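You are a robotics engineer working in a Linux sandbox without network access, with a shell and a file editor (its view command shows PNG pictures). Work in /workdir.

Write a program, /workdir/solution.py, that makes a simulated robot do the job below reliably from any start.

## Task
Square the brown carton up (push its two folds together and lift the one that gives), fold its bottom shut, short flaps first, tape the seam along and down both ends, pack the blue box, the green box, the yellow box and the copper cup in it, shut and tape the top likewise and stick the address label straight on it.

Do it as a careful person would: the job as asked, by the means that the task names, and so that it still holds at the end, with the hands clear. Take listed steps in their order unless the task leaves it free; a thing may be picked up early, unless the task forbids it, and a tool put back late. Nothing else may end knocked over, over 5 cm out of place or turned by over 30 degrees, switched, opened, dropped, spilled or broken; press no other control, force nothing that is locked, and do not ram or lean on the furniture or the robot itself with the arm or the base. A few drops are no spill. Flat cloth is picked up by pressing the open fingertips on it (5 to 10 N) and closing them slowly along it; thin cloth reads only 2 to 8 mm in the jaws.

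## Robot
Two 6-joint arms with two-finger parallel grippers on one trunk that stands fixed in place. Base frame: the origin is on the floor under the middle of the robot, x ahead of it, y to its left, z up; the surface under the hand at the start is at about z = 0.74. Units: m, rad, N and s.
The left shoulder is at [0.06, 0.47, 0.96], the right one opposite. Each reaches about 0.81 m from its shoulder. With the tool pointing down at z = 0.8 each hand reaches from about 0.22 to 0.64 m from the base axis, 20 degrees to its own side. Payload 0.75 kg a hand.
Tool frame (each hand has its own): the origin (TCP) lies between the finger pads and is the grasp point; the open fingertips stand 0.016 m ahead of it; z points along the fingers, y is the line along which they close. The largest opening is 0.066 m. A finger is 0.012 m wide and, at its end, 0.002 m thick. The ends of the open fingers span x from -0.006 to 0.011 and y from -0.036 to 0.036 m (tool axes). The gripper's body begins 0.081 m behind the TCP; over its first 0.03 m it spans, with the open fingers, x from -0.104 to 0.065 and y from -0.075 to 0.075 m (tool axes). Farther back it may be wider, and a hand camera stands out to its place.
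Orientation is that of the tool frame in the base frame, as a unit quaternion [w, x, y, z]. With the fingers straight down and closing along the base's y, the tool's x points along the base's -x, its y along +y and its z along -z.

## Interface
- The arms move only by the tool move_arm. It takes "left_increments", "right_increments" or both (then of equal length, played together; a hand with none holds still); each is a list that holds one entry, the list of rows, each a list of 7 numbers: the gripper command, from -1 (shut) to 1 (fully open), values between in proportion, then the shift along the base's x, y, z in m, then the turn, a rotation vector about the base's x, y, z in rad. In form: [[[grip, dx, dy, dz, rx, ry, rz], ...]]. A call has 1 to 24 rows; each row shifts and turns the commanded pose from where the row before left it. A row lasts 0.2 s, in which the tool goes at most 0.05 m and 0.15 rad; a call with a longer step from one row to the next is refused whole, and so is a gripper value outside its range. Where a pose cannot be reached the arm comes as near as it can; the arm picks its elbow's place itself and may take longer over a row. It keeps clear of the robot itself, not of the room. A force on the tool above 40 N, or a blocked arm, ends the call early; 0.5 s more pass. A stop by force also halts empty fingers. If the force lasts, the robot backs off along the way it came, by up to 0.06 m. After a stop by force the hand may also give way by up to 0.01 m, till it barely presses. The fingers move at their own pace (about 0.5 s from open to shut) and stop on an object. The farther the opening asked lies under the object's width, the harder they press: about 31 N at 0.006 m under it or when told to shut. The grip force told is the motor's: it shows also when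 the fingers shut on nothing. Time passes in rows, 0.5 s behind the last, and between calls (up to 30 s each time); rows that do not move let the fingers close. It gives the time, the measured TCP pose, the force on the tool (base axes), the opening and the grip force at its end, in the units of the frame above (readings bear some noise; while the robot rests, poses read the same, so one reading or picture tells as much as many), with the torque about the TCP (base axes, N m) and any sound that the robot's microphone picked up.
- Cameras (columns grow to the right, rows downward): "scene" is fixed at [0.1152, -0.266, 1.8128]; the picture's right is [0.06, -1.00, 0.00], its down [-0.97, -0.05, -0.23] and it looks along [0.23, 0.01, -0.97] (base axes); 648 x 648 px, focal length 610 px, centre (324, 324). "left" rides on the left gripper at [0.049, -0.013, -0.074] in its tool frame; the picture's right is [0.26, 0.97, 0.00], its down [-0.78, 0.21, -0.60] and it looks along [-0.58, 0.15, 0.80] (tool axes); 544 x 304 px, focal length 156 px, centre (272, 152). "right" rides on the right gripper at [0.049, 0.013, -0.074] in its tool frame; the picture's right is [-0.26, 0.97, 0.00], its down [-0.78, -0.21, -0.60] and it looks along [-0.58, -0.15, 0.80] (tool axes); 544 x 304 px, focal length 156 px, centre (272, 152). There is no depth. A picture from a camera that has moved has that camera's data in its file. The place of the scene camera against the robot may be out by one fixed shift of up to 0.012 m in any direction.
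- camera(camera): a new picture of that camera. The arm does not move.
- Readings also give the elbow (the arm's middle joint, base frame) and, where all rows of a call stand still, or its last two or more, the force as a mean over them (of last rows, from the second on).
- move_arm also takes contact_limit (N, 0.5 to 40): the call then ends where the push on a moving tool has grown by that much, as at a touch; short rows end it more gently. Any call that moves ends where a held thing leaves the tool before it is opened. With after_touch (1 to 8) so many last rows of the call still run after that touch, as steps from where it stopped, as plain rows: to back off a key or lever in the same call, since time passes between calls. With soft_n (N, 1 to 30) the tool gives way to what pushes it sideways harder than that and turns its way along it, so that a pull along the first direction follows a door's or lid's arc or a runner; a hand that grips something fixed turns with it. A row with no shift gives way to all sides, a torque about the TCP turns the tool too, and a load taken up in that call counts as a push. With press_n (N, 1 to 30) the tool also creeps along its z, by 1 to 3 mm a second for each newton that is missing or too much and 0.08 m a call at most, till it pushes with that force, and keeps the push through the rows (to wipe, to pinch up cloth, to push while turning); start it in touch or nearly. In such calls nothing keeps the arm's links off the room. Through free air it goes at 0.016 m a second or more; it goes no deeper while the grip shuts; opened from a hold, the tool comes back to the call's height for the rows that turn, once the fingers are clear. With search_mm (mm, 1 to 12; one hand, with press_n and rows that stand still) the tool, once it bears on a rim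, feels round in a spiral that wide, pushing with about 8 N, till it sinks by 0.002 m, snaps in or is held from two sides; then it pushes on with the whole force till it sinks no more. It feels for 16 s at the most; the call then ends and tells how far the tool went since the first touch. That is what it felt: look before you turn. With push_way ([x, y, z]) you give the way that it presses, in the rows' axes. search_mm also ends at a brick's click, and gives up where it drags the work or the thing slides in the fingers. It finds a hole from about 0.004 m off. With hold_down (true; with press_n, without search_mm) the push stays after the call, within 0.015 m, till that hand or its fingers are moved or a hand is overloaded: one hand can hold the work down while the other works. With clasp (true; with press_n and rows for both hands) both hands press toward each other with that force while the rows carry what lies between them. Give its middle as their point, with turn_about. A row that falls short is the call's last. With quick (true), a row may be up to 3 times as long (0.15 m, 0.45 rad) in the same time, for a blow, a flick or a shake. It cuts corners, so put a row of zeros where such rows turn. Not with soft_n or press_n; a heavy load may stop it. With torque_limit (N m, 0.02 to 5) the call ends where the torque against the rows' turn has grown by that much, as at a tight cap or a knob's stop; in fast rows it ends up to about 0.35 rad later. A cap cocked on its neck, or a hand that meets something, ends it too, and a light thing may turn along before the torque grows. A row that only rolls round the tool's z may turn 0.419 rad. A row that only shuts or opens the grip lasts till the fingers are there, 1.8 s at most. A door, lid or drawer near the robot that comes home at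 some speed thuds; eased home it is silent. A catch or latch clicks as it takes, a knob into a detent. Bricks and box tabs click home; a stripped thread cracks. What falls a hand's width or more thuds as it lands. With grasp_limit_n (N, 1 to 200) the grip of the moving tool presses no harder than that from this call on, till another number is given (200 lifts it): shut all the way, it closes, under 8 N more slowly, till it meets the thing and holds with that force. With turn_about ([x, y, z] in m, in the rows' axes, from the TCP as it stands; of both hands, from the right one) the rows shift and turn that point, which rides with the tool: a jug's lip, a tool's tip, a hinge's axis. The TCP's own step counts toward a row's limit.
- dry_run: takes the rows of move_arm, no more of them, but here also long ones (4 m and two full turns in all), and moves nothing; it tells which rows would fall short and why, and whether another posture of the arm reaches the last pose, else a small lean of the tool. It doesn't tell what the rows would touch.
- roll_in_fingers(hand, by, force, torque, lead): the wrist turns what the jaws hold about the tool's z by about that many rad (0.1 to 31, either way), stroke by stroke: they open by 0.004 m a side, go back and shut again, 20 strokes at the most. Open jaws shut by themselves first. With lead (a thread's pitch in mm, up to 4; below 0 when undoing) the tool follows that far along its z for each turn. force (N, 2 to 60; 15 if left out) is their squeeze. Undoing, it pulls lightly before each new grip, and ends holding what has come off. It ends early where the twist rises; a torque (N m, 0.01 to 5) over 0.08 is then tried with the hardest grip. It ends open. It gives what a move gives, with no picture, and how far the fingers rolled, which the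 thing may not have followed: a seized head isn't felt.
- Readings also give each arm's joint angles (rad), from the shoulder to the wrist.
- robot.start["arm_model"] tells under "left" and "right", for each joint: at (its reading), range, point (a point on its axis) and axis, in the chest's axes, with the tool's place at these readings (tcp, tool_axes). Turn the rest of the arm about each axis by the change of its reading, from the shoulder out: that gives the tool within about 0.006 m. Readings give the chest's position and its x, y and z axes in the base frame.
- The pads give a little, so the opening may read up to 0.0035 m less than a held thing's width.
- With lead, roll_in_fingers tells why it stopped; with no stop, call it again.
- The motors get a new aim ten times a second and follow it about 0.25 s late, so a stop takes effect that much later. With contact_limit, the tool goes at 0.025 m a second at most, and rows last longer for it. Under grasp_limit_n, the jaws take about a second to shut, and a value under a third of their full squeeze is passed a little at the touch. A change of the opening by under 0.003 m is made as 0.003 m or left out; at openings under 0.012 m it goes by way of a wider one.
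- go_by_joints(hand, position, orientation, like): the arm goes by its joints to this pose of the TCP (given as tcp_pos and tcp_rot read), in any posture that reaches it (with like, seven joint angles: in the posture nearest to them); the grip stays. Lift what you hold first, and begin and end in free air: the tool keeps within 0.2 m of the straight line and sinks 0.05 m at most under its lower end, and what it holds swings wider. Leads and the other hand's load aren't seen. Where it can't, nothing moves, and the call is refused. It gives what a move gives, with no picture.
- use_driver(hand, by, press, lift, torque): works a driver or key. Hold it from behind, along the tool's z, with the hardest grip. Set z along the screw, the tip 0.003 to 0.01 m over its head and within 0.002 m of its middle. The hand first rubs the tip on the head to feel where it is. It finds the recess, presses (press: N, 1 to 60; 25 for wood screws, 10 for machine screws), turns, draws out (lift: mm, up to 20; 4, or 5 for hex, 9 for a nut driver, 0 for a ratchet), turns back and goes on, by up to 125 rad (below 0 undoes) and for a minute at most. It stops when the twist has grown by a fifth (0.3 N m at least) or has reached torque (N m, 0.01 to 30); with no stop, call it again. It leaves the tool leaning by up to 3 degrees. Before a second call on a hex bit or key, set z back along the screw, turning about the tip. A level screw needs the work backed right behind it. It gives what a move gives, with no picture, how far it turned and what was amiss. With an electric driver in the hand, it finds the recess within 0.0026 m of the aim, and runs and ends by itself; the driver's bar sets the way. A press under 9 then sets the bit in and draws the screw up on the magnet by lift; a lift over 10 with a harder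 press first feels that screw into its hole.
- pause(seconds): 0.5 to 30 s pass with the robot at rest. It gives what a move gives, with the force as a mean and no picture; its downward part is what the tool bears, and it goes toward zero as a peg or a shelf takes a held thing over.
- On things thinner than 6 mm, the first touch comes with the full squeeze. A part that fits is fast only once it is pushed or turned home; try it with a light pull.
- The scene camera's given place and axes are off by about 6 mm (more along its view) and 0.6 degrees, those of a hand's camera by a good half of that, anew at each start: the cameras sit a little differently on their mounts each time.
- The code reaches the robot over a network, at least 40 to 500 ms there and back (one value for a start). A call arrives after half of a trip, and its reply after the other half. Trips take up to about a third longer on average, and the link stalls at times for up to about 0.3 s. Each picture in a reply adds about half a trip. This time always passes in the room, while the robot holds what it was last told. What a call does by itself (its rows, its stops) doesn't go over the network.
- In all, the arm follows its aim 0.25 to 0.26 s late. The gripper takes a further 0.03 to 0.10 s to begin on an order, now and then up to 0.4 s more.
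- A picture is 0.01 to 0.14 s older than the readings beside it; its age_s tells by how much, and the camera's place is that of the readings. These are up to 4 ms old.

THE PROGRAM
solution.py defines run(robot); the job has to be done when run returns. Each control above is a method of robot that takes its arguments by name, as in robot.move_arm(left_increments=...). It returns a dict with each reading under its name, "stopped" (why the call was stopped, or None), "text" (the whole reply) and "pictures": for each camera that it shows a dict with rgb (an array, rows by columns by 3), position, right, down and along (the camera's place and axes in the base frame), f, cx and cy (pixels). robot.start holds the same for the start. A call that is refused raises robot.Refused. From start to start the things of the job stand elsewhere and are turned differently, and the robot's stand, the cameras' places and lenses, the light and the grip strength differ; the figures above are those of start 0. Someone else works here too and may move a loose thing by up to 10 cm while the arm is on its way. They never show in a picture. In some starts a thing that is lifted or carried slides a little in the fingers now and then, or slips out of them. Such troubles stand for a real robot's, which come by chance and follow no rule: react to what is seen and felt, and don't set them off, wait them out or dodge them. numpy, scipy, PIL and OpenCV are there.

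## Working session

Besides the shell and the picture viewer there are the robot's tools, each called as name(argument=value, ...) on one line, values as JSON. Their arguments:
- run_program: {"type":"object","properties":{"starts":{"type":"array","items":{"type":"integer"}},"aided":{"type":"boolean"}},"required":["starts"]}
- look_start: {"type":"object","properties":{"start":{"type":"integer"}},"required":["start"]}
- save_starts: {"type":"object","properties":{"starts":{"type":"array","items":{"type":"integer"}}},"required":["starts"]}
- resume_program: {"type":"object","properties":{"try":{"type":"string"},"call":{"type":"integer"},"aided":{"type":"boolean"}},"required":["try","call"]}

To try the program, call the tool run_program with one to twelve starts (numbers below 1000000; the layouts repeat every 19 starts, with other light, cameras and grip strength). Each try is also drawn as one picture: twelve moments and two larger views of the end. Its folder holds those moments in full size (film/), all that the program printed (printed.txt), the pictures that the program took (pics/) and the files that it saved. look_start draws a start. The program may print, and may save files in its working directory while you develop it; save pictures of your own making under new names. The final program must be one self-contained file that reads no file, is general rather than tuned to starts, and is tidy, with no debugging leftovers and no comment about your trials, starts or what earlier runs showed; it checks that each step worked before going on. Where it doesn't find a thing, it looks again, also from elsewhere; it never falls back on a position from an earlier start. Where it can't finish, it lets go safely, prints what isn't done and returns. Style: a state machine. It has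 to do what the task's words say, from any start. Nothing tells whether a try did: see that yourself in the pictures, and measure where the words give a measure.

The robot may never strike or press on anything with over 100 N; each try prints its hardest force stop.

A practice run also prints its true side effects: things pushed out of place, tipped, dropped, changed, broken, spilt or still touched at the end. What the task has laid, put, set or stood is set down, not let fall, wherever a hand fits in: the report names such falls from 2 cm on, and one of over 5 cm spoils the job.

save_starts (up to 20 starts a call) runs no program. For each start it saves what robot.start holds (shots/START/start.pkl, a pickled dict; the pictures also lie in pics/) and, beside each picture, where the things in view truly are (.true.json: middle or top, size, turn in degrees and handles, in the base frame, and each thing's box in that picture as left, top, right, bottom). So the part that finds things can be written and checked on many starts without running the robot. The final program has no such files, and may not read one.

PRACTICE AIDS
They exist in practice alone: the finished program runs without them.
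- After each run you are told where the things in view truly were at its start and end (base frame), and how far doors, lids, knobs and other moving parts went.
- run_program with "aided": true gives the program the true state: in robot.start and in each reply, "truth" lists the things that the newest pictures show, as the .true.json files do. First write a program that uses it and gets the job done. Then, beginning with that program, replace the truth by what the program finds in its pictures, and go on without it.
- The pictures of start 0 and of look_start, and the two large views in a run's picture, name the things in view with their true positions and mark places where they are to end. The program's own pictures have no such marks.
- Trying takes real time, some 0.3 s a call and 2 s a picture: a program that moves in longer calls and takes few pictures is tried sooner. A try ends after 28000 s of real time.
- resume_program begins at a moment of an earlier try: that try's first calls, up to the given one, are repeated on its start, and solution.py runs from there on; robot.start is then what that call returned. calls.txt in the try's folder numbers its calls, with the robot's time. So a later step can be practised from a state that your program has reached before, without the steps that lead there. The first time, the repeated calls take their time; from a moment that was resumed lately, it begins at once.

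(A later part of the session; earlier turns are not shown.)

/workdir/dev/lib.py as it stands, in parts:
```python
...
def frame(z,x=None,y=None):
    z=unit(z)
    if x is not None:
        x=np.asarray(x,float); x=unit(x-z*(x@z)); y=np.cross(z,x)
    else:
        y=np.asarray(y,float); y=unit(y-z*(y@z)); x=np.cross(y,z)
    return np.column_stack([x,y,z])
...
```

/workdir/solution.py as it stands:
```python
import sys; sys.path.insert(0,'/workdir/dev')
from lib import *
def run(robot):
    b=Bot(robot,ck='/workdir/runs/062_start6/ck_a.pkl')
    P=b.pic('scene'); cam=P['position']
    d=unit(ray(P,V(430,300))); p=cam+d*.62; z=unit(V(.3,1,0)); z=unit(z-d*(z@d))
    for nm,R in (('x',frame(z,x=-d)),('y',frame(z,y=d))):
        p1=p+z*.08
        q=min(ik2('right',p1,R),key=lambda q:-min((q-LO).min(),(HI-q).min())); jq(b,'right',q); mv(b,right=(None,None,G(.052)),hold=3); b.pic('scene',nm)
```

View /workdir/view/a.png

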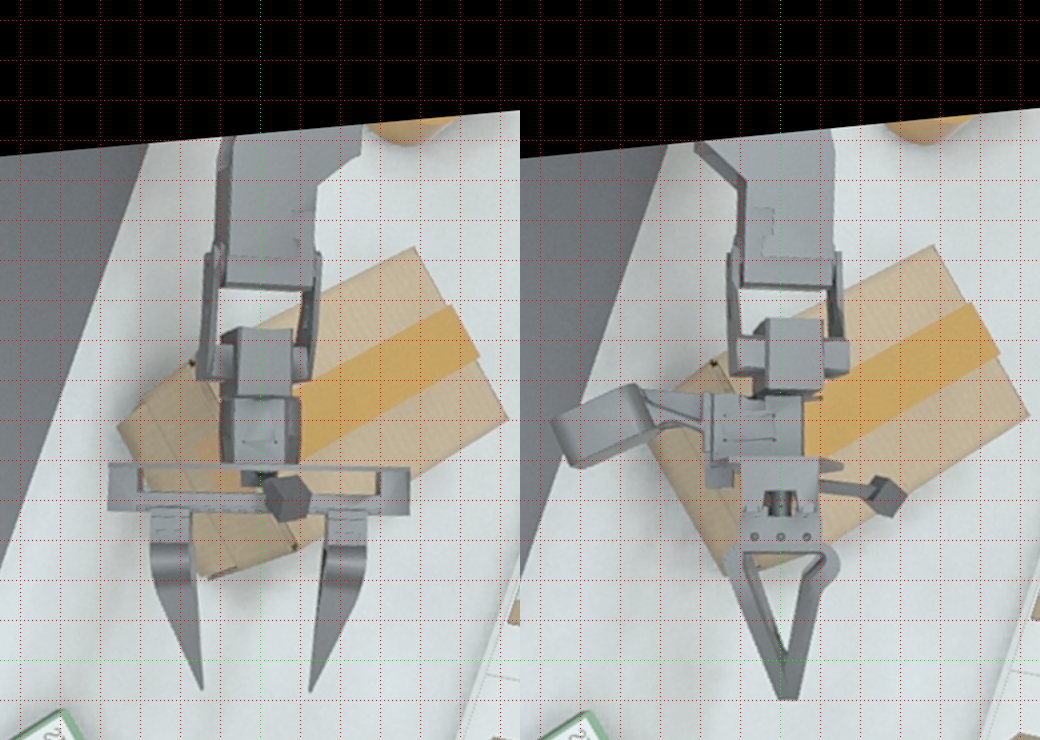

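View /workdir/view/b.png

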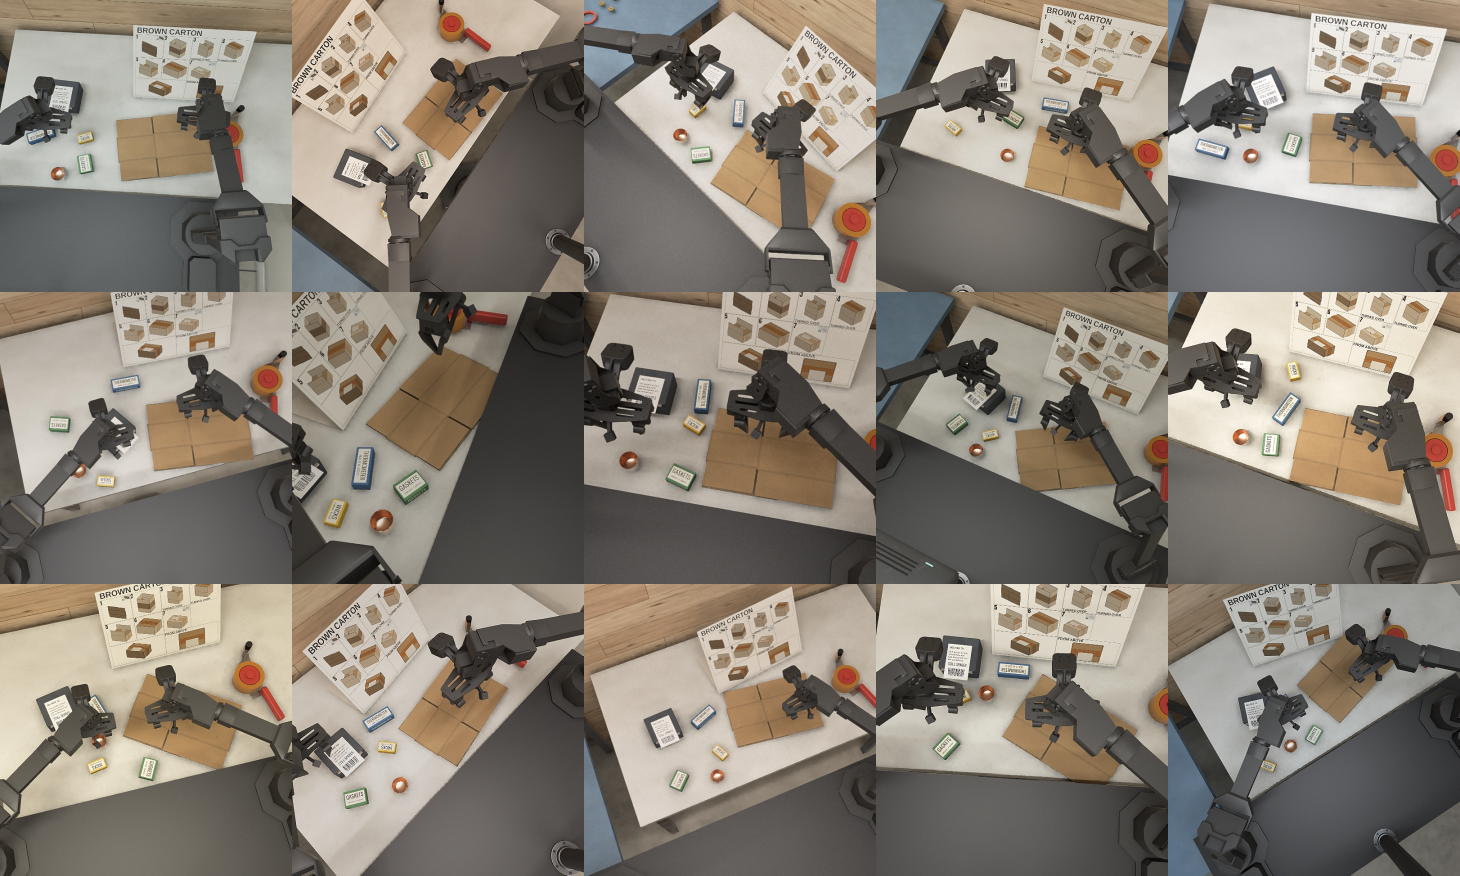

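```bash
cd /workdir; mkdir -p src
cat > src/10_geometry.py <<'E'
# ---------------------------------------------------------------- geometry

X, Y, Z = np.eye(3)
TABLE = 0.74
rad, deg = np.radians, np.degrees


def vec(*values):
    return np.array(values, float)


def unit(v):
    return v / np.linalg.norm(v, axis=-1, keepdims=True)


def flat(v):
    return v * vec(1, 1, 0)


def heading(angle):
    return vec(math.cos(angle), math.sin(angle), 0)


def bearing(v):
    return math.atan2(v[1], v[0])


def wrap(angle, period=2 * math.pi):
    return (angle + period / 2) % period - period / 2


def turn(rotvec):
    return Rotation.from_rotvec(rotvec).as_matrix()


def turn_of(R):
    return Rotation.from_matrix(R).as_rotvec()


def pose(p=(0, 0, 0), R=np.eye(3)):
    T = np.eye(4)
    T[:3, :3], T[:3, 3] = R, p
    return T


def planar(x, y, yaw, z=TABLE):
    return pose((x, y, z), turn(Z * yaw))


def moved(T, shift):
    return pose(T[:3, 3] + shift, T[:3, :3])


def swung(T, point, rotvec):
    """The pose T turned about a point."""
    R = turn(rotvec)
    return pose(point + R @ (T[:3, 3] - point), R @ T[:3, :3])


def apply(T, points):
    return np.asarray(points) @ T[:3, :3].T + T[:3, 3]


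def axes(z, x=None, y=None):
    """Orientation with this z axis and its x (or y) axis as near as can be to the given one."""
    z = unit(z)
    x = unit(np.cross(y, z) if x is None else x - z * (x @ z))
    return np.column_stack([x, np.cross(z, x), z])


def leaning(direction, tilt):
    """Tool that points down and, by tilt, along a level direction, its fingers closing level."""
    s, c = math.sin(tilt), math.cos(tilt)
    return axes(direction * s - Z * c, x=-direction * c - Z * s)


def tips_at(point, R):
    """Tool pose that has the middle between its fingertips at the point."""
    return pose(point - R @ FINGERTIP, R)


def between(A, B, count):
    """count poses in even steps from A (left out) to B."""
    part = np.arange(1, count + 1)[:, None] / count
    out = np.tile(np.eye(4), (count, 1, 1))
    out[:, :3, :3] = turn(part * turn_of(B[:3, :3] @ A[:3, :3].T)) @ A[:3, :3]
    out[:, :3, 3] = A[:3, 3] + part * (B[:3, 3] - A[:3, 3])
    return out


def steps(A, B, pace, spin):
    """How many steps of at most pace (m) and spin (rad) lead from A to B."""
    shift = np.linalg.norm(B[:3, 3] - A[:3, 3])
    angle = math.acos(np.clip((np.sum(A[:3, :3] * B[:3, :3]) - 1) / 2, -1, 1))
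    return max(1, math.ceil(max(shift / pace, angle / spin) - 1e-6))


def densify(path, pace=0.025, spin=0.15):
    return np.concatenate([[path[0]]] + [between(A, B, steps(A, B, pace, spin)) for A, B in zip(path, path[1:])])


class Solids:
    """Boxes, each a (pose, half sizes), that distances are measured to."""

    def __init__(self, boxes):
        self.boxes = list(boxes)
        self.poses = np.array([T for T, _ in self.boxes]).reshape(-1, 4, 4)
        self.halves = np.array([half for _, half in self.boxes], float).reshape(-1, 3)

    def __add__(self, boxes):
        return Solids(self.boxes + list(boxes))

    def distance(self, points):
        nearest = np.full(points.shape[:-1], 1.0)
        for T, half in zip(self.poses, self.halves):
            out = np.abs((points - T[:3, 3]) @ T[:3, :3]) - half
            gap = np.sqrt((np.maximum(out, 0) ** 2).sum(-1)) + np.minimum(out.max(-1), 0)
            nearest = np.minimum(nearest, gap)
        return nearest


def placed(T, boxes):
    return [(T @ B, half) for B, half in boxes]
E
cat > src/20_arm.py <<'E'
# ---------------------------------------------------------------- arms

SIDES = ("left", "right")
FINGERTIP = vec(0.003, 0, 0.016)
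FULL_OPENING = 0.066
JOINT_LOW = vec(-3.054, -1.815, 0.035, -3.054, -1.8326, -3.054)
JOINT_HIGH = vec(3.054, 1.2217, 3.1067, 3.054, 2.199, 3.054)
ELBOW, FOREARM, HAND_LENGTH = vec(0.0596, 0, 0.3), 0.3, 0.2
UPPER_ARM, ELBOW_SET = math.hypot(ELBOW[0], ELBOW[2]), math.atan2(ELBOW[0], ELBOW[2])

# The hand as balls (x, y, z, radius) in the tool frame; a finger's y counts from its pad.
FINGER_BALLS = np.array([
    (0, .002, .013, .003), (.007, .002, .013, .003), (-.002, .005, 0, .005), (.009, .005, 0, .005),
    (-.008, .011, -.02, .008), (.012, .011, -.02, .008), (-.014, .017, -.045, .011), (.017, .017, -.045, .011),
    (-.009, .017, -.065, .011), (.009, .017, -.065, .011)])
BODY_BALLS = np.array(
    [(x, y, -.086, .013) for x in (-.009, .009) for y in (-.064, -.042, -.02, 0, .02, .042, .064)]
    + [(.025, y, -.097, .006) for y in (-.07, -.035, .035, .07)]
    + [(-.1, y, -.111, .014) for y in (-.01, .01)] + [(-.079, y, -.122, .015) for y in (-.01, .01)]
    + [(-.012, 0, -.115, .026), (-.05, 0, -.124, .014), (0, 0, -.15, .033), (0, 0, -.19, .035)])
FINGER_COUNT = 2 * len(FINGER_BALLS)


def about(axis, angles):
    """Rotations about the y (1) or z (2) axis."""
    R = np.zeros(np.shape(angles) + (3, 3))
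    i, j = (axis + 1) % 3, (axis + 2) % 3
    R[..., axis, axis] = 1
    R[..., i, i] = R[..., j, j] = np.cos(angles)
    R[..., j, i] = np.sin(angles)
    R[..., i, j] = -np.sin(angles)
    return R


class Arm:
    """Kinematics, shape and command state of one arm. Poses are true ones: read ones plus the joint offsets."""

    def __init__(self, side):
        self.side = side
        self.sign = 1 if side == "right" else -1
        self.shoulder = vec(0.06, -0.47 * self.sign, 0.96)
        self.offsets = np.zeros(6)
        self.opening = FULL_OPENING
        self.load = np.zeros((0, 4))
        self.read_joints = self.read_pose = self.told = self.aim = None
        self.lead = np.zeros(6)
        self.width = self.force = self.moment = None

    def chain(self, q):
        """Tool pose and elbow for joint angles (..., 6)."""
        q = np.asarray(q)
        upper = about(2, self.sign * q[..., 0]) @ about(1, q[..., 1])
        fore = upper @ about(1, q[..., 2])
        elbow = self.shoulder + upper @ ELBOW
        T = np.zeros(q.shape[:-1] + (4, 4))
        T[..., :3, :3] = fore @ about(2, self.sign * q[..., 3]) @ about(1, q[..., 4]) @ about(2, self.sign * q[..., 5])
        T[..., :3, 3] = elbow + FOREARM * fore[..., 2] + HAND_LENGTH * T[..., :3, 2]
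        T[..., 3, 3] = 1
        return T, elbow

    def forward(self, q):
        return self.chain(q)[0]

    def inverse(self, T, flipped):
        """Joint angles for poses (..., 4, 4) with the wrist bent one way or the other, and the reach to spare."""
        wrist = T[..., :3, 3] - HAND_LENGTH * T[..., :3, 2] - self.shoulder
        reach = np.linalg.norm(wrist, axis=-1)
        bend = np.arccos(np.clip((reach ** 2 - UPPER_ARM ** 2 - FOREARM ** 2) / (2 * UPPER_ARM * FOREARM), -1, 1))
        swing = np.arctan2(wrist[..., 1], wrist[..., 0])
        pitch = (np.arctan2(np.hypot(wrist[..., 0], wrist[..., 1]), wrist[..., 2]) - ELBOW_SET
                 - np.arctan2(FOREARM * np.sin(bend), UPPER_ARM + FOREARM * np.cos(bend)))
        M = np.swapaxes(about(2, swing) @ about(1, pitch + bend + ELBOW_SET), -1, -2) @ T[..., :3, :3]
        s = -1 if flipped else 1
        q = np.stack([self.sign * swing, pitch, bend + ELBOW_SET,
                      self.sign * np.arctan2(s * M[..., 1, 2], s * M[..., 0, 2]),
                      s * np.arccos(np.clip(M[..., 2, 2], -1, 1)),
                      self.sign * np.arctan2(s * M[..., 2, 1], -s * M[..., 2, 0])], -1)
        return q, UPPER_ARM + FOREARM - reach

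    def follow(self, poses, flipped):
        """Joint paths for pose paths (..., n, 4, 4), and how much room (rad) each keeps to the arm's limits."""
        q, spare = self.inverse(poses, flipped)
        q = np.unwrap(q, axis=-2)
        read = q - self.offsets
        room = np.minimum(np.minimum(read - JOINT_LOW, JOINT_HIGH - read).min(-1), np.abs(read[..., 4]) - 0.15)
        return q, np.minimum(room, (spare - 0.012) * 10).min(-1)

    @property
    def joints(self):
        return self.read_joints + self.offsets

    @property
    def flipped(self):
        return self.read_joints[4] < 0

    @property
    def pose(self):
        return self.forward(self.joints) @ np.linalg.inv(self.forward(self.read_joints)) @ self.read_pose

    @property
    def tip(self):
        return apply(self.pose, FINGERTIP)

    def as_read(self, poses):
        """The poses to tell the robot so that the tool truly gets to these."""
        q, _ = self.inverse(poses, self.flipped)
        return self.forward(q - self.offsets) @ np.linalg.inv(self.forward(q)) @ poses

    def hand_balls(self, opening=None):
        half = (self.opening if opening is None else opening) / 2
        finger = FINGER_BALLS + vec(0, half, 0, 0)
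        camera = [(.052, .013 * self.sign, -.082, .013), (.032, .008 * self.sign, -.085, .006)]
        return np.vstack([finger, finger * vec(1, -1, 1, 1), BODY_BALLS, camera, self.load])

    def balls(self, q, opening=None):
        """Centres (..., n, 3) and radii (n) of the balls that make up hand, load and links; the fingers come first."""
        T, elbow = self.chain(q)
        hand = self.hand_balls(opening)
        centres = hand[:, :3] @ np.swapaxes(T[..., :3, :3], -1, -2) + T[..., None, :3, 3]
        wrist = T[..., :3, 3] - HAND_LENGTH * T[..., :3, 2]
        links = [wrist + (elbow - wrist) * part for part in np.linspace(0.1, 1, 7)]
        links += [elbow + (self.shoulder - elbow) * part for part in (0.25, 0.5)]
        radii = np.concatenate([hand[:, 3], np.linspace(0.036, 0.055, 7), [0.06, 0.06]])
        return np.concatenate([centres, np.stack(links, -2)], -2), radii

    def clearance(self, q, solids, opening=None, fingers=True):
        """Least distance between the arm at joint angles (..., 6) and the solids."""
        centres, radii = self.balls(q, opening)
        first = 0 if fingers else FINGER_COUNT
        return (solids.distance(centres[..., first:, :]) - radii[first:]).min(-1)

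    def boxes(self, q=None):
        """Boxes round the hand and its links, for the other arm to keep clear of."""
        T, elbow = self.chain(self.joints if q is None else q)
        wrist = T[:3, 3] - HAND_LENGTH * T[:3, 2]
        half = self.opening / 2
        parts = [(pose((.003, 0, -.003)), (.013, half + .012, .019)), (pose((0, 0, -.048)), (.027, half + .027, .027)),
                 (pose((.005, 0, -.086)), (.026, .075, .014)), (pose((.045, .013 * self.sign, -.082)), (.02, .012, .012)),
                 (pose((-.07, 0, -.117)), (.045, .022, .022)), (pose((0, 0, -.16)), (.033, .033, .06))]
        parts += [(pose(ball[:3]), ball[3] * np.ones(3)) for ball in self.load]
        links = [(pose((a + b) / 2, axes(b - a, x=Z + 0.01 * X)), (.04, .05, np.linalg.norm(b - a) / 2 + .02))
                 for a, b in ((wrist, elbow), (elbow, self.shoulder))]
        return placed(T, parts) + links

    def route(self, goal, solids):
        """Joint waypoints from here to the goal that keep clear of the solids, or None."""
        start = self.joints
        ends = np.minimum(self.clearance(np.array([start, goal]), solids) - 0.002, 0.025)

        def free(a, b):
            q = np.linspace(a, b, 2 + int(np.abs(b - a).max() / 0.04))
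            away = [np.linalg.norm(self.forward(q)[:, :3, 3] - self.forward(end)[:3, 3], axis=1) for end in (start, goal)]
            need = np.minimum(np.minimum(ends[0] + 0.15 * away[0], ends[1] + 0.15 * away[1]), 0.025)
            return (self.clearance(q, solids) >= need).all()

        def raised(q, height):
            return q - vec(0, height / 0.45, 0, 0, 0, 0)

        options = [[goal]] + [[raised(start, a), raised(goal, b), goal]
                              for a, b in ((.08, .08), (.2, .08), (.08, .2), (.2, .2), (.35, .35))]
        chance = np.random.default_rng(0)
        for _ in range(150):
            one, two = (raised(start + (goal - start) * part, chance.uniform(0, 0.3)) + chance.normal(0, 0.25, 6)
                        for part in (chance.uniform(0, 0.4), chance.uniform(0.6, 1)))
            options.append([one, two, goal])
        for option in options:
            option = [np.clip(q, JOINT_LOW + 0.12, JOINT_HIGH - 0.12) for q in option[:-1]] + [goal]
            if all(free(a, b) for a, b in zip([start] + option, option)):
                return option
        return None
E
cat > src/30_body.py <<'E'
# ---------------------------------------------------------------- motion


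class Setback(Exception):
    """A step did not go as planned; the state machine looks again and retries."""


class Body:
    """Moves the two arms and corrects for their sag by the readings."""

    def __init__(self, robot):
        self.robot = robot
        self.left, self.right = Arm("left"), Arm("right")
        self.arms = (self.left, self.right)
        self.heard = []
        self.note(robot.start)
        self.rebase(*self.arms)

    def note(self, reply):
        for arm in self.arms:
            if arm.side + "_tcp_pos" not in reply:
                continue
            w, x, y, z = reply[arm.side + "_tcp_rot"]
            arm.read_pose = pose(reply[arm.side + "_tcp_pos"], Rotation.from_quat([x, y, z, w]).as_matrix())
            arm.read_joints = np.delete(np.array(reply[arm.side + "_joint angles"], float), 2)
            arm.width = reply[arm.side + "_grip_width"]
            arm.force = np.array(reply[arm.side + "_wrist_force"])
            arm.moment = np.array(reply[arm.side + "_moment"])
        for line in reply.get("text", "").splitlines():
            if line.startswith("heard"):
                self.heard += re.findall(r"\w+", line)[1:]

    def call(self, control, **arguments):
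        reply = getattr(self.robot, control)(**arguments)
        self.note(reply)
        return reply

    def other(self, arm):
        return self.right if arm is self.left else self.left

    @staticmethod
    def rebase(*arms):
        """Take the measured pose as the one that was asked for."""
        for arm in arms:
            arm.told, arm.aim, arm.lead = arm.read_pose, arm.pose, np.zeros(6)

    @staticmethod
    def row(arm, shift=np.zeros(3), spin=np.zeros(3)):
        return [float(value) for value in (2 * arm.opening / FULL_OPENING - 1, *shift, *spin)]

    def play(self, tracks, **options):
        """Lead the arms through equally many poses each. False if the robot ended it early."""
        rows = {}
        for arm, poses in tracks.items():
            told = arm.as_read(poses)
            told[:, :3, 3] += arm.lead[:3]
            told[:, :3, :3] = turn(arm.lead[3:]) @ told[:, :3, :3]
            before = np.concatenate([[arm.told], told[:-1]])
            rows[arm] = np.hstack([told[:, :3, 3] - before[:, :3, 3],
                                   turn_of(told[:, :3, :3] @ np.swapaxes(before[:, :3, :3], 1, 2))])
            arm.told, arm.aim = told[-1], poses[-1]
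        parts = np.ceil(np.max([np.maximum(np.linalg.norm(r[:, :3], axis=1) / 0.048, np.linalg.norm(r[:, 3:], axis=1) / 0.145)
                                for r in rows.values()], 0) + 1e-9).astype(int)
        rows = {arm: np.repeat(r / parts[:, None], parts, 0) for arm, r in rows.items()}
        for first in range(0, parts.sum(), 24):
            reply = self.call("move_arm", **options, **{
                arm.side + "_increments": [[self.row(arm, r[:3], r[3:]) for r in all_rows[first:first + 24]]]
                for arm, all_rows in rows.items()})
            if reply["stopped"] or "out of reach" in reply["text"]:
                self.rebase(*tracks)
                return False
        return True

    def move(self, goals, pace=0.02, spin=0.1, fix=0, within=0.001, loose=None, **options):
        """Move arms together through their waypoints, then correct them up to fix times, but not along loose."""
        paths = {arm: [arm.aim] + (list(goal) if isinstance(goal, list) else [goal]) for arm, goal in goals.items()}
        legs = range(len(next(iter(paths.values()))) - 1)
        counts = [max(steps(path[i], path[i + 1], pace, spin) for path in paths.values()) for i in legs]
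        tracks = {arm: np.concatenate([between(path[i], path[i + 1], counts[i]) for i in legs])
                  for arm, path in paths.items()}
        if not self.play(tracks, **options):
            return False
        for _ in range(fix):
            off = []
            for arm in goals:
                shift, angle = arm.aim[:3, 3] - arm.pose[:3, 3], turn_of(arm.aim[:3, :3] @ arm.pose[:3, :3].T)
                if loose is not None:
                    shift -= loose * (shift @ loose)
                if np.linalg.norm(shift) > within or np.linalg.norm(angle) > 0.02:
                    arm.lead = arm.lead + np.r_[shift, angle * (np.linalg.norm(angle) > 0.012)]
                    arm.lead[:3] *= min(1, 0.045 / np.linalg.norm(arm.lead[:3]).clip(1e-9))
                    off.append(arm)
            if off and not self.play({arm: arm.aim[None] for arm in off}):
                return False
        return True

    def go(self, goals, **options):
        """A move that has to run to its end."""
        if not self.move(goals, **options):
            raise Setback("a move was stopped")

    def shift(self, shifts, **options):
        return self.move({arm: moved(arm.aim, shift) for arm, shift in shifts.items()}, **options)

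    def grip(self, arm, opening, **options):
        arm.opening = opening
        self.play({arm: np.tile(arm.aim, (3, 1, 1))}, **options)

    def press(self, arm, way, force, shift=np.zeros(3), wait=4, pace=0.003, **options):
        """Push along way with a steady force while the tool shifts."""
        count = round(np.linalg.norm(shift) / pace)
        rows = [self.row(arm)] * wait + [self.row(arm, shift / max(count, 1))] * count
        reply = self.call("move_arm", press_n=force, push_way=[float(value) for value in way],
                          **{arm.side + "_increments": [rows]}, **options)
        self.rebase(arm)
        return not reply["stopped"]

    def travel(self, arm, goal, solids):
        """Go through free air to the joint angles goal."""
        route = arm.route(goal, solids + self.other(arm).boxes())
        if route is None:
            raise Setback(f"no free way for the {arm.side} arm")
        for a, b in zip([arm.joints] + route, route):
            tool = arm.forward(np.linspace(a, b, 9))[:, :3, 3]
            bow = np.linalg.norm(tool - np.linspace(tool[0], tool[-1], 9), axis=1).max()
            for q in np.linspace(a, b, 2 + int(math.sqrt(bow / 0.02)))[1:]:
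                self.go_by_joints(arm, q)

    def go_by_joints(self, arm, q):
        read = q - arm.offsets
        T = arm.forward(read)
        try:
            reply = self.call("go_by_joints", hand=arm.side, position=T[:3, 3].tolist(),
                              orientation=np.roll(Rotation.from_matrix(T[:3, :3]).as_quat(), 1).tolist(),
                              like=np.insert(read, 2, 0).tolist())
        except self.robot.Refused as refusal:
            raise Setback(f"the {arm.side} arm refused a move: {refusal}")
        arm.told, arm.aim, arm.lead = T, arm.forward(q), np.zeros(6)
        if reply["stopped"]:
            self.rebase(arm)
            raise Setback(f"the {arm.side} arm was stopped on its way")
E
cat > src/00_head.py <<'E'
"""Sets up a flat carton, tapes its bottom, packs it, tapes its top and labels it."""
import itertools
import math
import re

import cv2
import numpy as np
from scipy.spatial.transform import Rotation
E
cat > tools/build.py <<'E'
import glob,sys
txt='\n\n'.join(open(f).read() for f in sorted(glob.glob('/workdir/src/*.py')))
open('/workdir/dev/job.py','w').write(txt)
if 'final' in sys.argv: open('/workdir/solution.py','w').write(txt)
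E
python3 tools/build.py; for r in 017 019 022 023 036 038; do echo == $r; cat runs/${r}_start6/solution.py | tail -n +4; done; grep -h '"centre"' -A3 shots/*/pics/*scene*.true.json | head -0; python3 - <<'E'
import json,glob
for s in range(19):
    T={}
    for f in glob.glob(f'/workdir/shots/{s}/pics/*.true.json'):
        d=json.load(open(f)); d=d if isinstance(d,list) else d.get('things',d)
        for t in d: T[t['name']]=t
    print(s,[ (T[n]['centre'][2],T[n]['size']) for n in ('blue box','copper cup','address label') if n in T] if s in(0,5,9,16) else T['blue box']['centre'][2],end='; ')
E
```

```text
== 017
    b=Bot(robot,ck='/workdir/runs/016_start6/ck_a.pkl')
    u,v,LF,RF=flat_geo(b)
    RL=nom(b,'left')[1]; tl=V(0,-.034*np.sign(RL[2,1]),.016)
    RR=nom(b,'right')[1]; tr=V(0,-.034*np.sign(RR[2,1]),.016)
    f=lambda s='':b.log(b.n,s,f"{b.last['clock']:.0f}",mm(tipof(b,'left',tl)-LF),'|',mm(tipof(b,'right',tr)-RF),'|',ff(b.F('left')),'|',ff(b.F('right')),(b.last['stopped'] or '')[:50],lw(b))
    by(b,left=-Z*.004,right=Z*.015); by(b,right=-Z*.0065,fix=4,tol=.0005); f()
    for i in range(5): by(b,right=-u*.004,fix=2,mask=u,tol=.0005); f()
    b.pic('right','r0'); b.ck('a')
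    for i in range(4):
        by(b,right=-u*.004+Z*.004); see(b); f()
        if b.last['stopped']: break
    b.pic('right','r1'); b.pic('left','l1')
    for i in range(3):
        by(b,right=Z*.01-u*.002); see(b); f()
    for i in range(4):
        b.call('pause',seconds=5); see(b); f()
    b.pic('right','r2'); b.ck('b')
== 019
    b=Bot(robot,ck='/workdir/runs/014_start6/ck_0.pkl')
    u,v,LF,RF=flat_geo(b)
    def FL(t): t=rad(t); return frame(u*math.sin(t)-Z*math.cos(t),x=-u)
    RL=FL(18); tl=V(0,0,.016)
    t=rad(30); RR=frame(-u*math.sin(t)-Z*math.cos(t),x=-v); tr=V(0,-.034*np.sign(RR[2,1]),.016)
    pr=RF+u*.014-RR@tr; pl=LF-u*.014-RL@tl
    f=lambda s='':b.log(b.n,s,f"{b.last['clock']:.0f}",mm(tipof(b,'left',tl)-LF),'|',mm(tipof(b,'right',tr)-RF),'|',ff(b.F('left')),'|',ff(b.F('right')),(b.last['stopped'] or '')[:30],lw(b))
    mv(b,right=(pr+Z*.05,RR,1),left=(pl+Z*.05,RL,-1)); mv(b,right=(pr+Z*.025,RR),left=(pl+Z*.02,RL),fix=2)
    feel(b,'left',-Z); f(); p=feel(b,'right',-Z); f()
    pr[2]=p[2]+.008
    mv(b,right=(pr+Z*.01,RR)); mv(b,right=(pr,RR),fix=4,tol=.0005); f()
    for i in range(12):
        by(b,right=-u*.004,fix=2,mask=u,tol=.0005); f()
        if (b.pose('right')[0]-nom(b,'right')[0])@u>.004: break
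    p0=b.pose('right')[0]; b.ck('a')
    for i in range(5):
        by(b,right=-u*.003+Z*.009); see(b); f()
    if lw(b)<5: return
    for th in (22,28,36,45,55,62):
        a=rad(th); mv(b,right=(p0+u*(.15*math.cos(a)-.15-.004)+Z*(.15*math.sin(a)-.005),RR),v=.01); see(b); f(th)
    see(b,'a'); b.ck('b')
    by(b,right=u*.03+Z*.02); see(b); f(); b.call('pause',seconds=10); see(b,'b'); f(); b.ck('c')
== 022
    b=Bot(robot,ck='/workdir/runs/019_start6/ck_b.pkl')
    u,v,LF,RF=flat_geo(b)
    RR=nom(b,'right')[1]; tr=V(0,-.034*np.sign(RR[2,1]),.016); tl=V(0,0,.016)
    def FL(t): t=rad(t); return frame(u*math.sin(t)-Z*math.cos(t),x=-u)
    def f(s=''):
        see(b); c=b.truth.get('brown carton',{})
        b.log(b.n,s,f"{b.last['clock']:.0f}",mm(tipof(b,'left',tl)-LF),'|',mm(tipof(b,'right',tr)-RF),'|',ff(b.F('left')),'|',ff(b.F('right')),(b.last['stopped'] or '')[:30],lw(b),c.get('centre'),c.get('tilt'))
    by(b,left=Z*.014); by(b,left=u*.055,right=u*.055); f('shift')
    T=tipof(b,'left',tl); T[2]=.749
    mv(b,left=[(T-FL(t)@tl,FL(t)) for t in (25,32,39,46,52)],fix=2); f('tilt')
    u,v,LF,RF=flat_geo(b)
    P=lambda th,e=0,dz=0:LF+u*(.22+.15*math.cos(rad(th))+e)+Z*(.15*math.sin(rad(th))+.0035+.003+dz)-RR@tr
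    for th in (65,75,85,90): mv(b,right=(P(th,-.003),RR),v=.015); f(th)
    see(b,'a'); b.ck('a')
    mv(b,right=(P(90,-.003,-.012),RR),v=.015); f('press')
    by(b,left=-u*.08+Z*.06,v=.03); f('left away'); b.ck('b')
    for th in (100,110,120): mv(b,right=(P(th,-.003,-.012),RR),v=.015); f(th)
    see(b,'b'); b.ck('c')
    for th in (110,100,90): mv(b,right=(P(th,.003,-.005),RR),v=.015); f(th)
    by(b,right=u*.02+Z*.02); f('free'); by(b,right=u*.03+Z*.02); f('free'); b.call('pause',seconds=10); f('10s'); see(b,'c'); b.ck('d')
== 023
    b=Bot(robot,ck='/workdir/runs/022_start6/ck_c.pkl')
    u,v,LF,RF=flat_geo(b)
    RR=nom(b,'right')[1]; tr=V(0,-.034*np.sign(RR[2,1]),.016); tl=V(0,0,.016)
    def f(s=''):
        see(b); c=b.truth.get('brown carton',{})
        b.log(b.n,s,f"{b.last['clock']:.0f}",mm(tipof(b,'right',tr)-LF),'|',ff(b.F('right')),(b.last['stopped'] or '')[:30],b.truth['brown carton back wall']['now'],c.get('centre'),c.get('tilt'))
    P=lambda th,e=0,dz=0:LF+u*(.22+.15*math.cos(rad(th))+e)+Z*(.15*math.sin(rad(th))+.0035+.003+dz)-RR@tr
    by(b,left=Z*.08+Y*.08,v=.03)
    for i in range(2): b.call('pause',seconds=30)
    f('held')
    for th in (110,100,90): mv(b,right=(P(th,.003,-.002),RR),v=.015); f(th)
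    by(b,right=u*.02+Z*.02); f('free'); by(b,right=u*.03+Z*.02); f('free'); b.call('pause',seconds=20); f('20s'); see(b,'a'); b.ck('a')
    # press on the top and drag
    u,v,LF,RF=flat_geo(b); th0=180-b.truth['brown carton back wall']['now']
    RR=frame(-u*math.sin(rad(20))-Z*math.cos(rad(20)),x=u); tr=tl
    mv(b,right=(P(th0,-.03,.04),RR,1)); mv(b,right=(P(th0,-.03,.005),RR),fix=2); f()
    for th in np.arange(th0+8,152,10): mv(b,right=(P(th,-.03,-.005),RR),v=.015); f(th)
    see(b,'b'); b.ck('b')
    for t in np.arange(th-10,85,-10): mv(b,right=(P(t,-.03,0.0),RR),v=.015); f(t)
    by(b,right=Z*.04); f('free'); b.call('pause',seconds=20); f('20s'); see(b,'c'); b.ck('c')
== 036
    b=Bot(robot,ck='/workdir/runs/034_start6/ck_b.pkl')
    N={'right':V(-.2011,.9796,0),'left':-V(-.2011,.9796,0)}; Hg={'right':V(.351,-.329,.9145),'left':V(.338,-.106,.9145)}
    RR={h:frame(N[h]*math.sin(rad(t))-Z*math.cos(rad(t)),x=-N[h]) for h,t in (('left',48),('right',35))}
    def P(h,a,r=.052,off=.003):
        n=N[h]; a=rad(a); d=Z*math.cos(a)+n*math.sin(a); o=-n*math.cos(a)+Z*math.sin(a)
        return Hg[h]+d*r+o*off-RR[h]@V(0,0,.016),RR[h]
    h='left'; Q,m=best(h,[(P(h,-30)[0]+Z*.1,RR[h]),P(h,-30),P(h,120)]); b.log(m,Q[0]); mv(b,left=(None,None,-1)); jq(b,h,Q[0])
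    mv(b,left=P(h,-30),right=P('right',-30),fix=2); b.ck('b')
    for top in (45,90,110,135):
        mv(b,**{h:[P(h,a) for a in range(-10,top+1,5)] for h in SH},v=.006,fix=1); see(b); b.log(top,ang(b,'right bottom flap','left bottom flap')); st(b,'right'); st(b,'left')
        if top in(90,135): see(b,f's{top}')
        mv(b,**{h:[P(h,a) for a in range(top,-31,-10)] for h in SH},v=.015); see(b); b.log('  rest',ang(b,'right bottom flap','left bottom flap'))
    b.call('pause',seconds=10); see(b,'s2'); cent(b); b.ck('c')
== 038
    b=Bot(robot,ck='/workdir/runs/036_start6/ck_b.pkl')
    N={'right':V(0,1,0),'left':-V(0,1,0)}; Hg={'right':V(.346,-.326,.9145),'left':V(.343,-.102,.9145)}
    def P(h,a,r=.05,off=.003,t=45):
        n=N[h]; R=frame(n*math.sin(rad(t))-Z*math.cos(rad(t)),x=-n)
        a=rad(a); d=Z*math.cos(a)+n*math.sin(a); o=-n*math.cos(a)+Z*math.sin(a)
        return Hg[h]+d*r+o*off-R@V(0,0,.016),R
    PP=lambda h,a:P(h,a,r=np.interp(a,[30,75],[.05,.034]),t=np.interp(a,[80,120],[45,36]))
    A=lambda t:(see(b),b.log(b.n,round(b.last['clock']),t,ang(b,'right bottom flap','left bottom flap')))
    mv(b,**{h:[PP(h,a) for a in range(-10,91,5)] for h in SH},v=.006,fix=1); A(90)
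    for a in (105,120,135,150):
        r=mv(b,**{h:PP(h,a) for h in SH},v=.004,fix=1); A(a); st(b,'right'); st(b,'left')
        if r['stopped'] or b.F('right')[2]>18 or b.F('left')[2]>18: break
    see(b,'s0'); b.ck('a')
    for hold in (0,30,90,240):
        mv(b,**{h:PP(h,a) for h in SH},v=.004,fix=1); A('in')
        for i in range(hold//30): b.call('pause',seconds=30)
        mv(b,**{h:PP(h,40) for h in SH},v=.01); A(f'rest after {hold}')
    b.call('pause',seconds=30); A('30 later'); see(b,'s1'); b.ck('b')
0 [(0.756, [0.105, 0.042, 0.032]), (0.761, [0.052, 0.051, 0.042]), (0.815, [0.076, 0.114, 0.0])]; 1 0.756; 2 0.756; 3 0.756; 4 0.756; 5 [(0.756, [0.105, 0.042, 0.032]), (0.761, [0.052, 0.051, 0.042]), (0.815, [0.076, 0.114, 0.0])]; 6 0.756; 7 0.756; 8 0.756; 9 [(0.756, [0.105, 0.042, 0.032]), (0.761, [0.052, 0.051, 0.042]), (0.815, [0.076, 0.114, 0.0])]; 10 0.756; 11 0.756; 12 0.756; 13 0.756; 14 0.756; 15 0.756; 16 [(0.756, [0.105, 0.042, 0.032]), (0.761, [0.052, 0.051, 0.042]), (0.815, [0.076, 0.114, 0.0])]; 17 0.756; 18 0.756; 
```

```bash
cd /workdir; cat > src/40_things.py <<'E'
# ---------------------------------------------------------------- things

CARD, FLAP = 0.0034, 0.075
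HALF_LENGTH, HALF_WIDTH, HALF_HEIGHT = 0.1137, 0.0782, 0.05
BOTTOM, TOP = 1, -1
# Height of the carton's middle over the table when it lies on a long wall, stands on its top flaps, stands upright.
LYING, ON_FLAPS, UPRIGHT = HALF_WIDTH, 0.1265, 0.052
SHORT_HINGE, LONG_HINGE = vec(0.112, 0, 0.0475), vec(0, 0.0765, 0.0515)


class Carton:
    """The squared carton. Its frame has x along the seam and z towards the bottom."""

    def __init__(self, T):
        self.T = T
        self.short = {BOTTOM: 0.0, TOP: 0.0}
        self.long = {BOTTOM: 0.0, TOP: 0.0}

    def shape(self):
        """Body and flaps as boxes in the carton's frame."""
        boxes = [(pose(), (HALF_LENGTH, HALF_WIDTH, HALF_HEIGHT))]
        for end, side in itertools.product((BOTTOM, TOP), (1, -1)):
            for hinge, out, angle, half in ((SHORT_HINGE, X, self.short[end], 0.072), (LONG_HINGE, Y, self.long[end], 0.111)):
                along = Z * end * math.cos(angle) - out * side * math.sin(angle)
                middle = hinge * vec(side, side, end) + along * FLAP / 2
                boxes.append((pose(middle, axes(along, x=np.cross(Z, out))), (half, CARD / 2, FLAP / 2)))
        return boxes

    def boxes(self):
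        return placed(self.T, self.shape())


def corners(boxes):
    signs = np.array(list(itertools.product((1, -1), repeat=3)))
    return np.concatenate([apply(T, signs * half) for T, half in boxes])


FURNITURE = [(pose((0.5, 0, TABLE - 0.1)), (0.6, 1.2, 0.1)), (pose((-0.12, 0, 0.733)), (0.3, 0.6, 0.1))]
E
cat > src/60_clasp.py <<'E'
# ---------------------------------------------------------------- carrying the carton between both hands

CLASP_OPENING, CLASP_SQUEEZE = 0.056, 0.012


def clasp_grips(end):
    """Tool poses in the carton's frame that put both open fingertips on an end wall, and their costs."""
    grips, costs = [], []
    for slant, round_, flip in itertools.product(rad([15, 30, 45, 60]), rad(np.arange(0, 360, 15)), (1, -1)):
        across = vec(0, math.cos(round_), math.sin(round_))
        R = axes(-end * X * math.cos(slant) + across * math.sin(slant), y=flip * np.cross(X, across))
        edge = vec(0.011 if R[0, 0] * end < 0 else -0.006, 0, 0.016)
        room = vec(0, 0.058, 0.036) - np.abs(R[:, 1]) * CLASP_OPENING / 2
        for spot in (np.zeros(3), -np.sign(across.round(3)) * room.clip(0, 0.03)):
            grips.append(pose(end * X * HALF_LENGTH + spot - R @ edge, R))
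            costs.append(0.25 * slant + 4 * np.linalg.norm(spot))
    return np.array(grips), np.array(costs)


def carton_path(carton, goal, hop=0.02):
    """Poses of the carton from where it is, through the air, to the goal."""
    points = corners(carton.shape())
    path = np.concatenate([[carton.T], between(carton.T, goal, steps(carton.T, goal, 0.04, rad(15.1)))])
    for T in path:
        T[2, 3] += TABLE + hop - apply(T, points)[:, 2].min()
    return np.concatenate([[carton.T], path, [goal]])


def plan_clasp(arms, carton, goal, solids):
    """The carton's path and, for each arm, its end of the carton, grip and first joint angles; with a score."""
    path = carton_path(carton, goal)
    own = Solids(carton.shape())
    plan, worst = {}, 9
    for arm in arms:
        end = 1 if carton.T[1, 0] * arm.shoulder[1] > 0 else -1
        grips, costs = clasp_grips(end)
        apart = grips.copy()
        apart[:, 0, 3] += end * 0.025
        poses = np.concatenate([(path[0] @ apart)[:, None], path[None] @ grips[:, None], (goal @ apart)[:, None]], 1)
        hand = arm.hand_balls(CLASP_OPENING)
        hand = hand[hand[:, 2] < -0.03]
        best = (-9, None)
        for flipped in (False, True):
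            q, room = arm.follow(poses, flipped)
            smooth = np.abs(np.diff(q, axis=1)).max((1, 2)) < 0.7
            merit = np.minimum(room / 0.3, 1) - costs
            for i in sorted(np.flatnonzero((room > 0.1) & smooth), key=lambda i: -merit[i]):
                if merit[i] <= best[0]:
                    break
                gap = (own.distance(apply(grips[i], hand[:, :3])) - hand[:, 3]).min()
                if gap > 0.006:
                    gap = min(gap * 1.5, arm.clearance(q[i], solids, CLASP_OPENING).min())
                    score = min(room[i] / 0.3, gap / 0.018, 1) - costs[i]
                    if gap > 0.006 and score > best[0]:
                        best = (score, (end, grips[i], q[i, 0]))
        if best[1] is None:
            return -9, path, None
        plan[arm], worst = best[1], min(worst, best[0])
    return worst, path, plan
E
python3 tools/build.py; cat > dev/t.py <<'E'
from job import *
import time
np.set_printoptions(precision=2,suppress=True,linewidth=200)
arms=(Arm('left'),Arm('right'))
sol=Solids(FURNITURE+[(pose((.4,-.5,.769)),(.16,.08,.029)),(pose((.35,.08,.761)),(.2,.13,.021)),(pose((.68,-.2,.87),turn(Y*.35)),(.03,.22,.16))])
def K(x,y,yaw,roll):
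    z={0:ON_FLAPS,90:LYING,-90:LYING,180:UPRIGHT}[roll]
    return planar(x,y,rad(yaw),TABLE+z)@pose(R=turn(X*rad(roll)))
def show(tag,c,g):
    t=time.time(); s,path,plan=plan_clasp(arms,c,g,sol)
    o=''
    if plan:
        for a in arms:
            e,G,q=plan[a]; o+=f" {a.side[0]} slant {deg(math.acos(abs(G[0,2]))):.0f} z0 {(c.T@G)[:3,2]} q5 {q[4]:.1f}"
    print(tag,'%.2f'%s,o,'t%.1f'%(time.time()-t))
for y0 in (-70,-90,-110):
  for y1 in (-42,-65,-90):
    show(f'A {y0}>{y1}',Carton(K(.39,-.22,y0,90)),K(.36,-.23,y1,0))
for r in (90,-90):
  for y1 in (-42,-65,-90):
    c=Carton(K(.36,-.23,-42,0)); c.short[BOTTOM]=c.long[BOTTOM]=math.pi/2
    show(f'B r{r} {y1}',c,K(.36,-.23,y1,r))
  for y0,y1 in ((-65,-42),(-90,-42),(-90,-65),(-90,-90),(-65,-65)):
    c.T=K(.36,-.23,y0,r); show(f'C r{r} {y0}>{y1}',c,K(.36,-.23,y1,180))
for r in (0,180):
    c.T=K(.36,-.23,-90,r); show(f'yaw r{r}',c,K(.36,-.23,-42,r))
print(K(.39,-.22,-90,90)[:3,2])
E
cd dev; python3 t.py
```

```text
A -70>-42 -9.00  t0.1
A -70>-65 0.25  l slant 15 z0 [ 0.39 -0.88 -0.25] q5 -0.7 r slant 45 z0 [ 0.33  0.87 -0.35] q5 1.2 t0.1
A -70>-90 0.57  l slant 15 z0 [ 0.45 -0.86 -0.22] q5 -0.8 r slant 45 z0 [ 0.09  0.79 -0.61] q5 1.1 t0.1
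A -90>-42 -9.00  t0.1
A -90>-65 0.07  l slant 30 z0 [ 0.13 -0.87 -0.48] q5 0.5 r slant 30 z0 [ 0.35  0.87 -0.35] q5 1.2 t0.1
A -90>-90 0.57  l slant 15 z0 [ 0.13 -0.97 -0.22] q5 -0.8 r slant 45 z0 [ 0.35  0.71 -0.61] q5 0.9 t0.1
A -110>-42 -9.00  t0.1
A -110>-65 -9.00  t0.1
A -110>-90 0.33  l slant 30 z0 [ 0.11 -0.96 -0.25] q5 0.8 r slant 45 z0 [ 0.41  0.6  -0.68] q5 0.7 t0.1
B r90 -42 -9.00  t0.1
B r90 -65 -9.00  t0.1
B r90 -90 -9.00  t0.1
C r90 -65>-42 -9.00  t0.0
C r90 -90>-42 -9.00  t0.0
C r90 -90>-65 -9.00  t0.0
C r90 -90>-90 -9.00  t0.0
C r90 -65>-65 -9.00  t0.1
B r-90 -42 -9.00  t0.1
B r-90 -65 0.04  l slant 45 z0 [ 0.65 -0.34 -0.68] q5 1.0 r slant 60 z0 [ 0.04  0.79 -0.61] q5 1.1 t0.1
B r-90 -90 -9.00  t0.0
C r-90 -65>-42 -9.00  t0.1
C r-90 -90>-42 -9.00  t0.1
C r-90 -90>-65 0.03  l slant 60 z0 [ 0.75 -0.5  -0.43] q5 0.7 r slant 45 z0 [ 0.61  0.71 -0.35] q5 1.2 t0.1
C r-90 -90>-90 -9.00  t0.1
C r-90 -65>-65 -0.05  l slant 60 z0 [ 0.77 -0.19 -0.61] q5 1.0 r slant 60 z0 [ 0.47  0.77 -0.43] q5 1.1 t0.1
yaw r0 0.79  l slant 15 z0 [-0.13 -0.97 -0.22] q5 -0.9 r slant 30 z0 [ 0.13  0.87 -0.48] q5 1.2 t0.1
yaw r180 0.49  l slant 60 z0 [-0.   -0.5  -0.87] q5 0.8 r slant 45 z0 [-0.    0.71 -0.71] q5 1.0 t0.1
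[-1. -0.  0.]
```

```bash
cd /workdir/dev; sed -i 's/rad(\[15, 30, 45, 60\])/rad([10, 20, 30, 40, 50, 62])/' ../src/60_clasp.py; python3 ../tools/build.py; cat > t.py <<'E'
from job import *
np.set_printoptions(precision=2,suppress=True,linewidth=200)
arms=(Arm('left'),Arm('right'))
gun=(pose((.4,-.5,.769)),(.16,.08,.029)); items=(pose((.35,.08,.761)),(.2,.13,.021)); leaf=(pose((.68,-.2,.87),turn(Y*.35)),(.03,.22,.16))
def K(x,y,yaw,roll):
    z={0:ON_FLAPS,90:LYING,-90:LYING,180:UPRIGHT}[roll]
    return planar(x,y,rad(yaw),TABLE+z)@pose(R=turn(X*rad(roll)))
c=Carton(None); c.short[BOTTOM]=c.long[BOTTOM]=math.pi/2
for nm,sol in (('all',[gun,items,leaf]),('nogun',[items,leaf]),('noitems',[gun,leaf])):
  sol=Solids(FURNITURE+sol)
  for r0,r1 in ((0,90),(90,180),(0,-90),(-90,180)):
    res=[]
    for (x,y),y0,y1 in itertools.product(((.33,-.2),(.40,-.2),(.33,-.25),(.4,-.25)),(-45,-65,-85,-100),(-45,-65,-85,-100)):
        if abs(y0-y1)>45: continue
        c.T=K(x,y,y0,r0); res.append((round(plan_clasp(arms,c,K(x,y,y1,r1),sol)[0],2),x,y,y0,y1))
    res.sort(reverse=True); print(nm,r0,r1,sum(r[0]>-9 for r in res),len(res),[tuple(map(float,r)) for r in res[:4]])
E
time python3 t.py
```

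```text
all 0 90 31 56 [(0.7, 0.33, -0.2, -85.0, -85.0), (0.7, 0.33, -0.25, -85.0, -85.0), (0.69, 0.4, -0.2, -85.0, -85.0), (0.62, 0.33, -0.25, -85.0, -100.0)]
all 90 180 0 56 [(-9.0, 0.4, -0.2, -45.0, -45.0), (-9.0, 0.4, -0.2, -45.0, -65.0), (-9.0, 0.4, -0.2, -45.0, -85.0), (-9.0, 0.4, -0.2, -65.0, -45.0)]
all 0 -90 44 56 [(0.79, 0.4, -0.2, -85.0, -85.0), (0.79, 0.4, -0.2, -100.0, -85.0), (0.79, 0.33, -0.2, -85.0, -85.0), (0.78, 0.4, -0.2, -65.0, -65.0)]
all -90 180 6 56 [(0.32, 0.4, -0.25, -85.0, -65.0), (0.28, 0.4, -0.2, -85.0, -65.0), (0.27, 0.33, -0.25, -85.0, -65.0), (0.18, 0.4, -0.25, -65.0, -65.0)]
nogun 0 90 43 56 [(0.81, 0.4, -0.2, -65.0, -100.0), (0.79, 0.4, -0.2, -65.0, -85.0), (0.79, 0.4, -0.25, -65.0, -85.0), (0.79, 0.33, -0.2, -65.0, -85.0)]
nogun 90 180 14 56 [(0.34, 0.4, -0.25, -65.0, -65.0), (0.28, 0.33, -0.2, -45.0, -85.0), (0.28, 0.33, -0.2, -65.0, -85.0), (0.28, 0.33, -0.25, -45.0, -85.0)]
nogun 0 -90 45 56 [(0.86, 0.33, -0.2, -100.0, -100.0), (0.79, 0.4, -0.2, -85.0, -65.0), (0.79, 0.4, -0.2, -85.0, -85.0), (0.79, 0.4, -0.2, -100.0, -65.0)]
nogun -90 180 16 56 [(0.37, 0.33, -0.25, -85.0, -45.0), (0.32, 0.4, -0.25, -85.0, -65.0), (0.31, 0.33, -0.25, -100.0, -65.0), (0.28, 0.4, -0.2, -85.0, -65.0)]
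noitems 0 90 38 56 [(0.78, 0.33, -0.2, -100.0, -85.0), (0.7, 0.33, -0.2, -85.0, -85.0), (0.7, 0.33, -0.25, -85.0, -85.0), (0.69, 0.4, -0.2, -85.0, -65.0)]
noitems 90 180 5 56 [(0.43, 0.33, -0.2, -100.0, -85.0), (0.42, 0.4, -0.2, -85.0, -85.0), (0.18, 0.4, -0.2, -85.0, -65.0), (-0.1, 0.33, -0.2, -85.0, -85.0)]
noitems 0 -90 50 56 [(0.83, 0.4, -0.2, -65.0, -85.0), (0.83, 0.4, -0.2, -85.0, -85.0), (0.83, 0.4, -0.2, -100.0, -85.0), (0.83, 0.33, -0.2, -85.0, -85.0)]
noitems -90 180 20 56 [(0.52, 0.4, -0.2, -85.0, -85.0), (0.43, 0.33, -0.25, -85.0, -65.0), (0.39, 0.33, -0.2, -65.0, -65.0), (0.36, 0.4, -0.25, -65.0, -65.0)]
real	1m9.537s
user	1m9.085s
sys	0m0.535s
```

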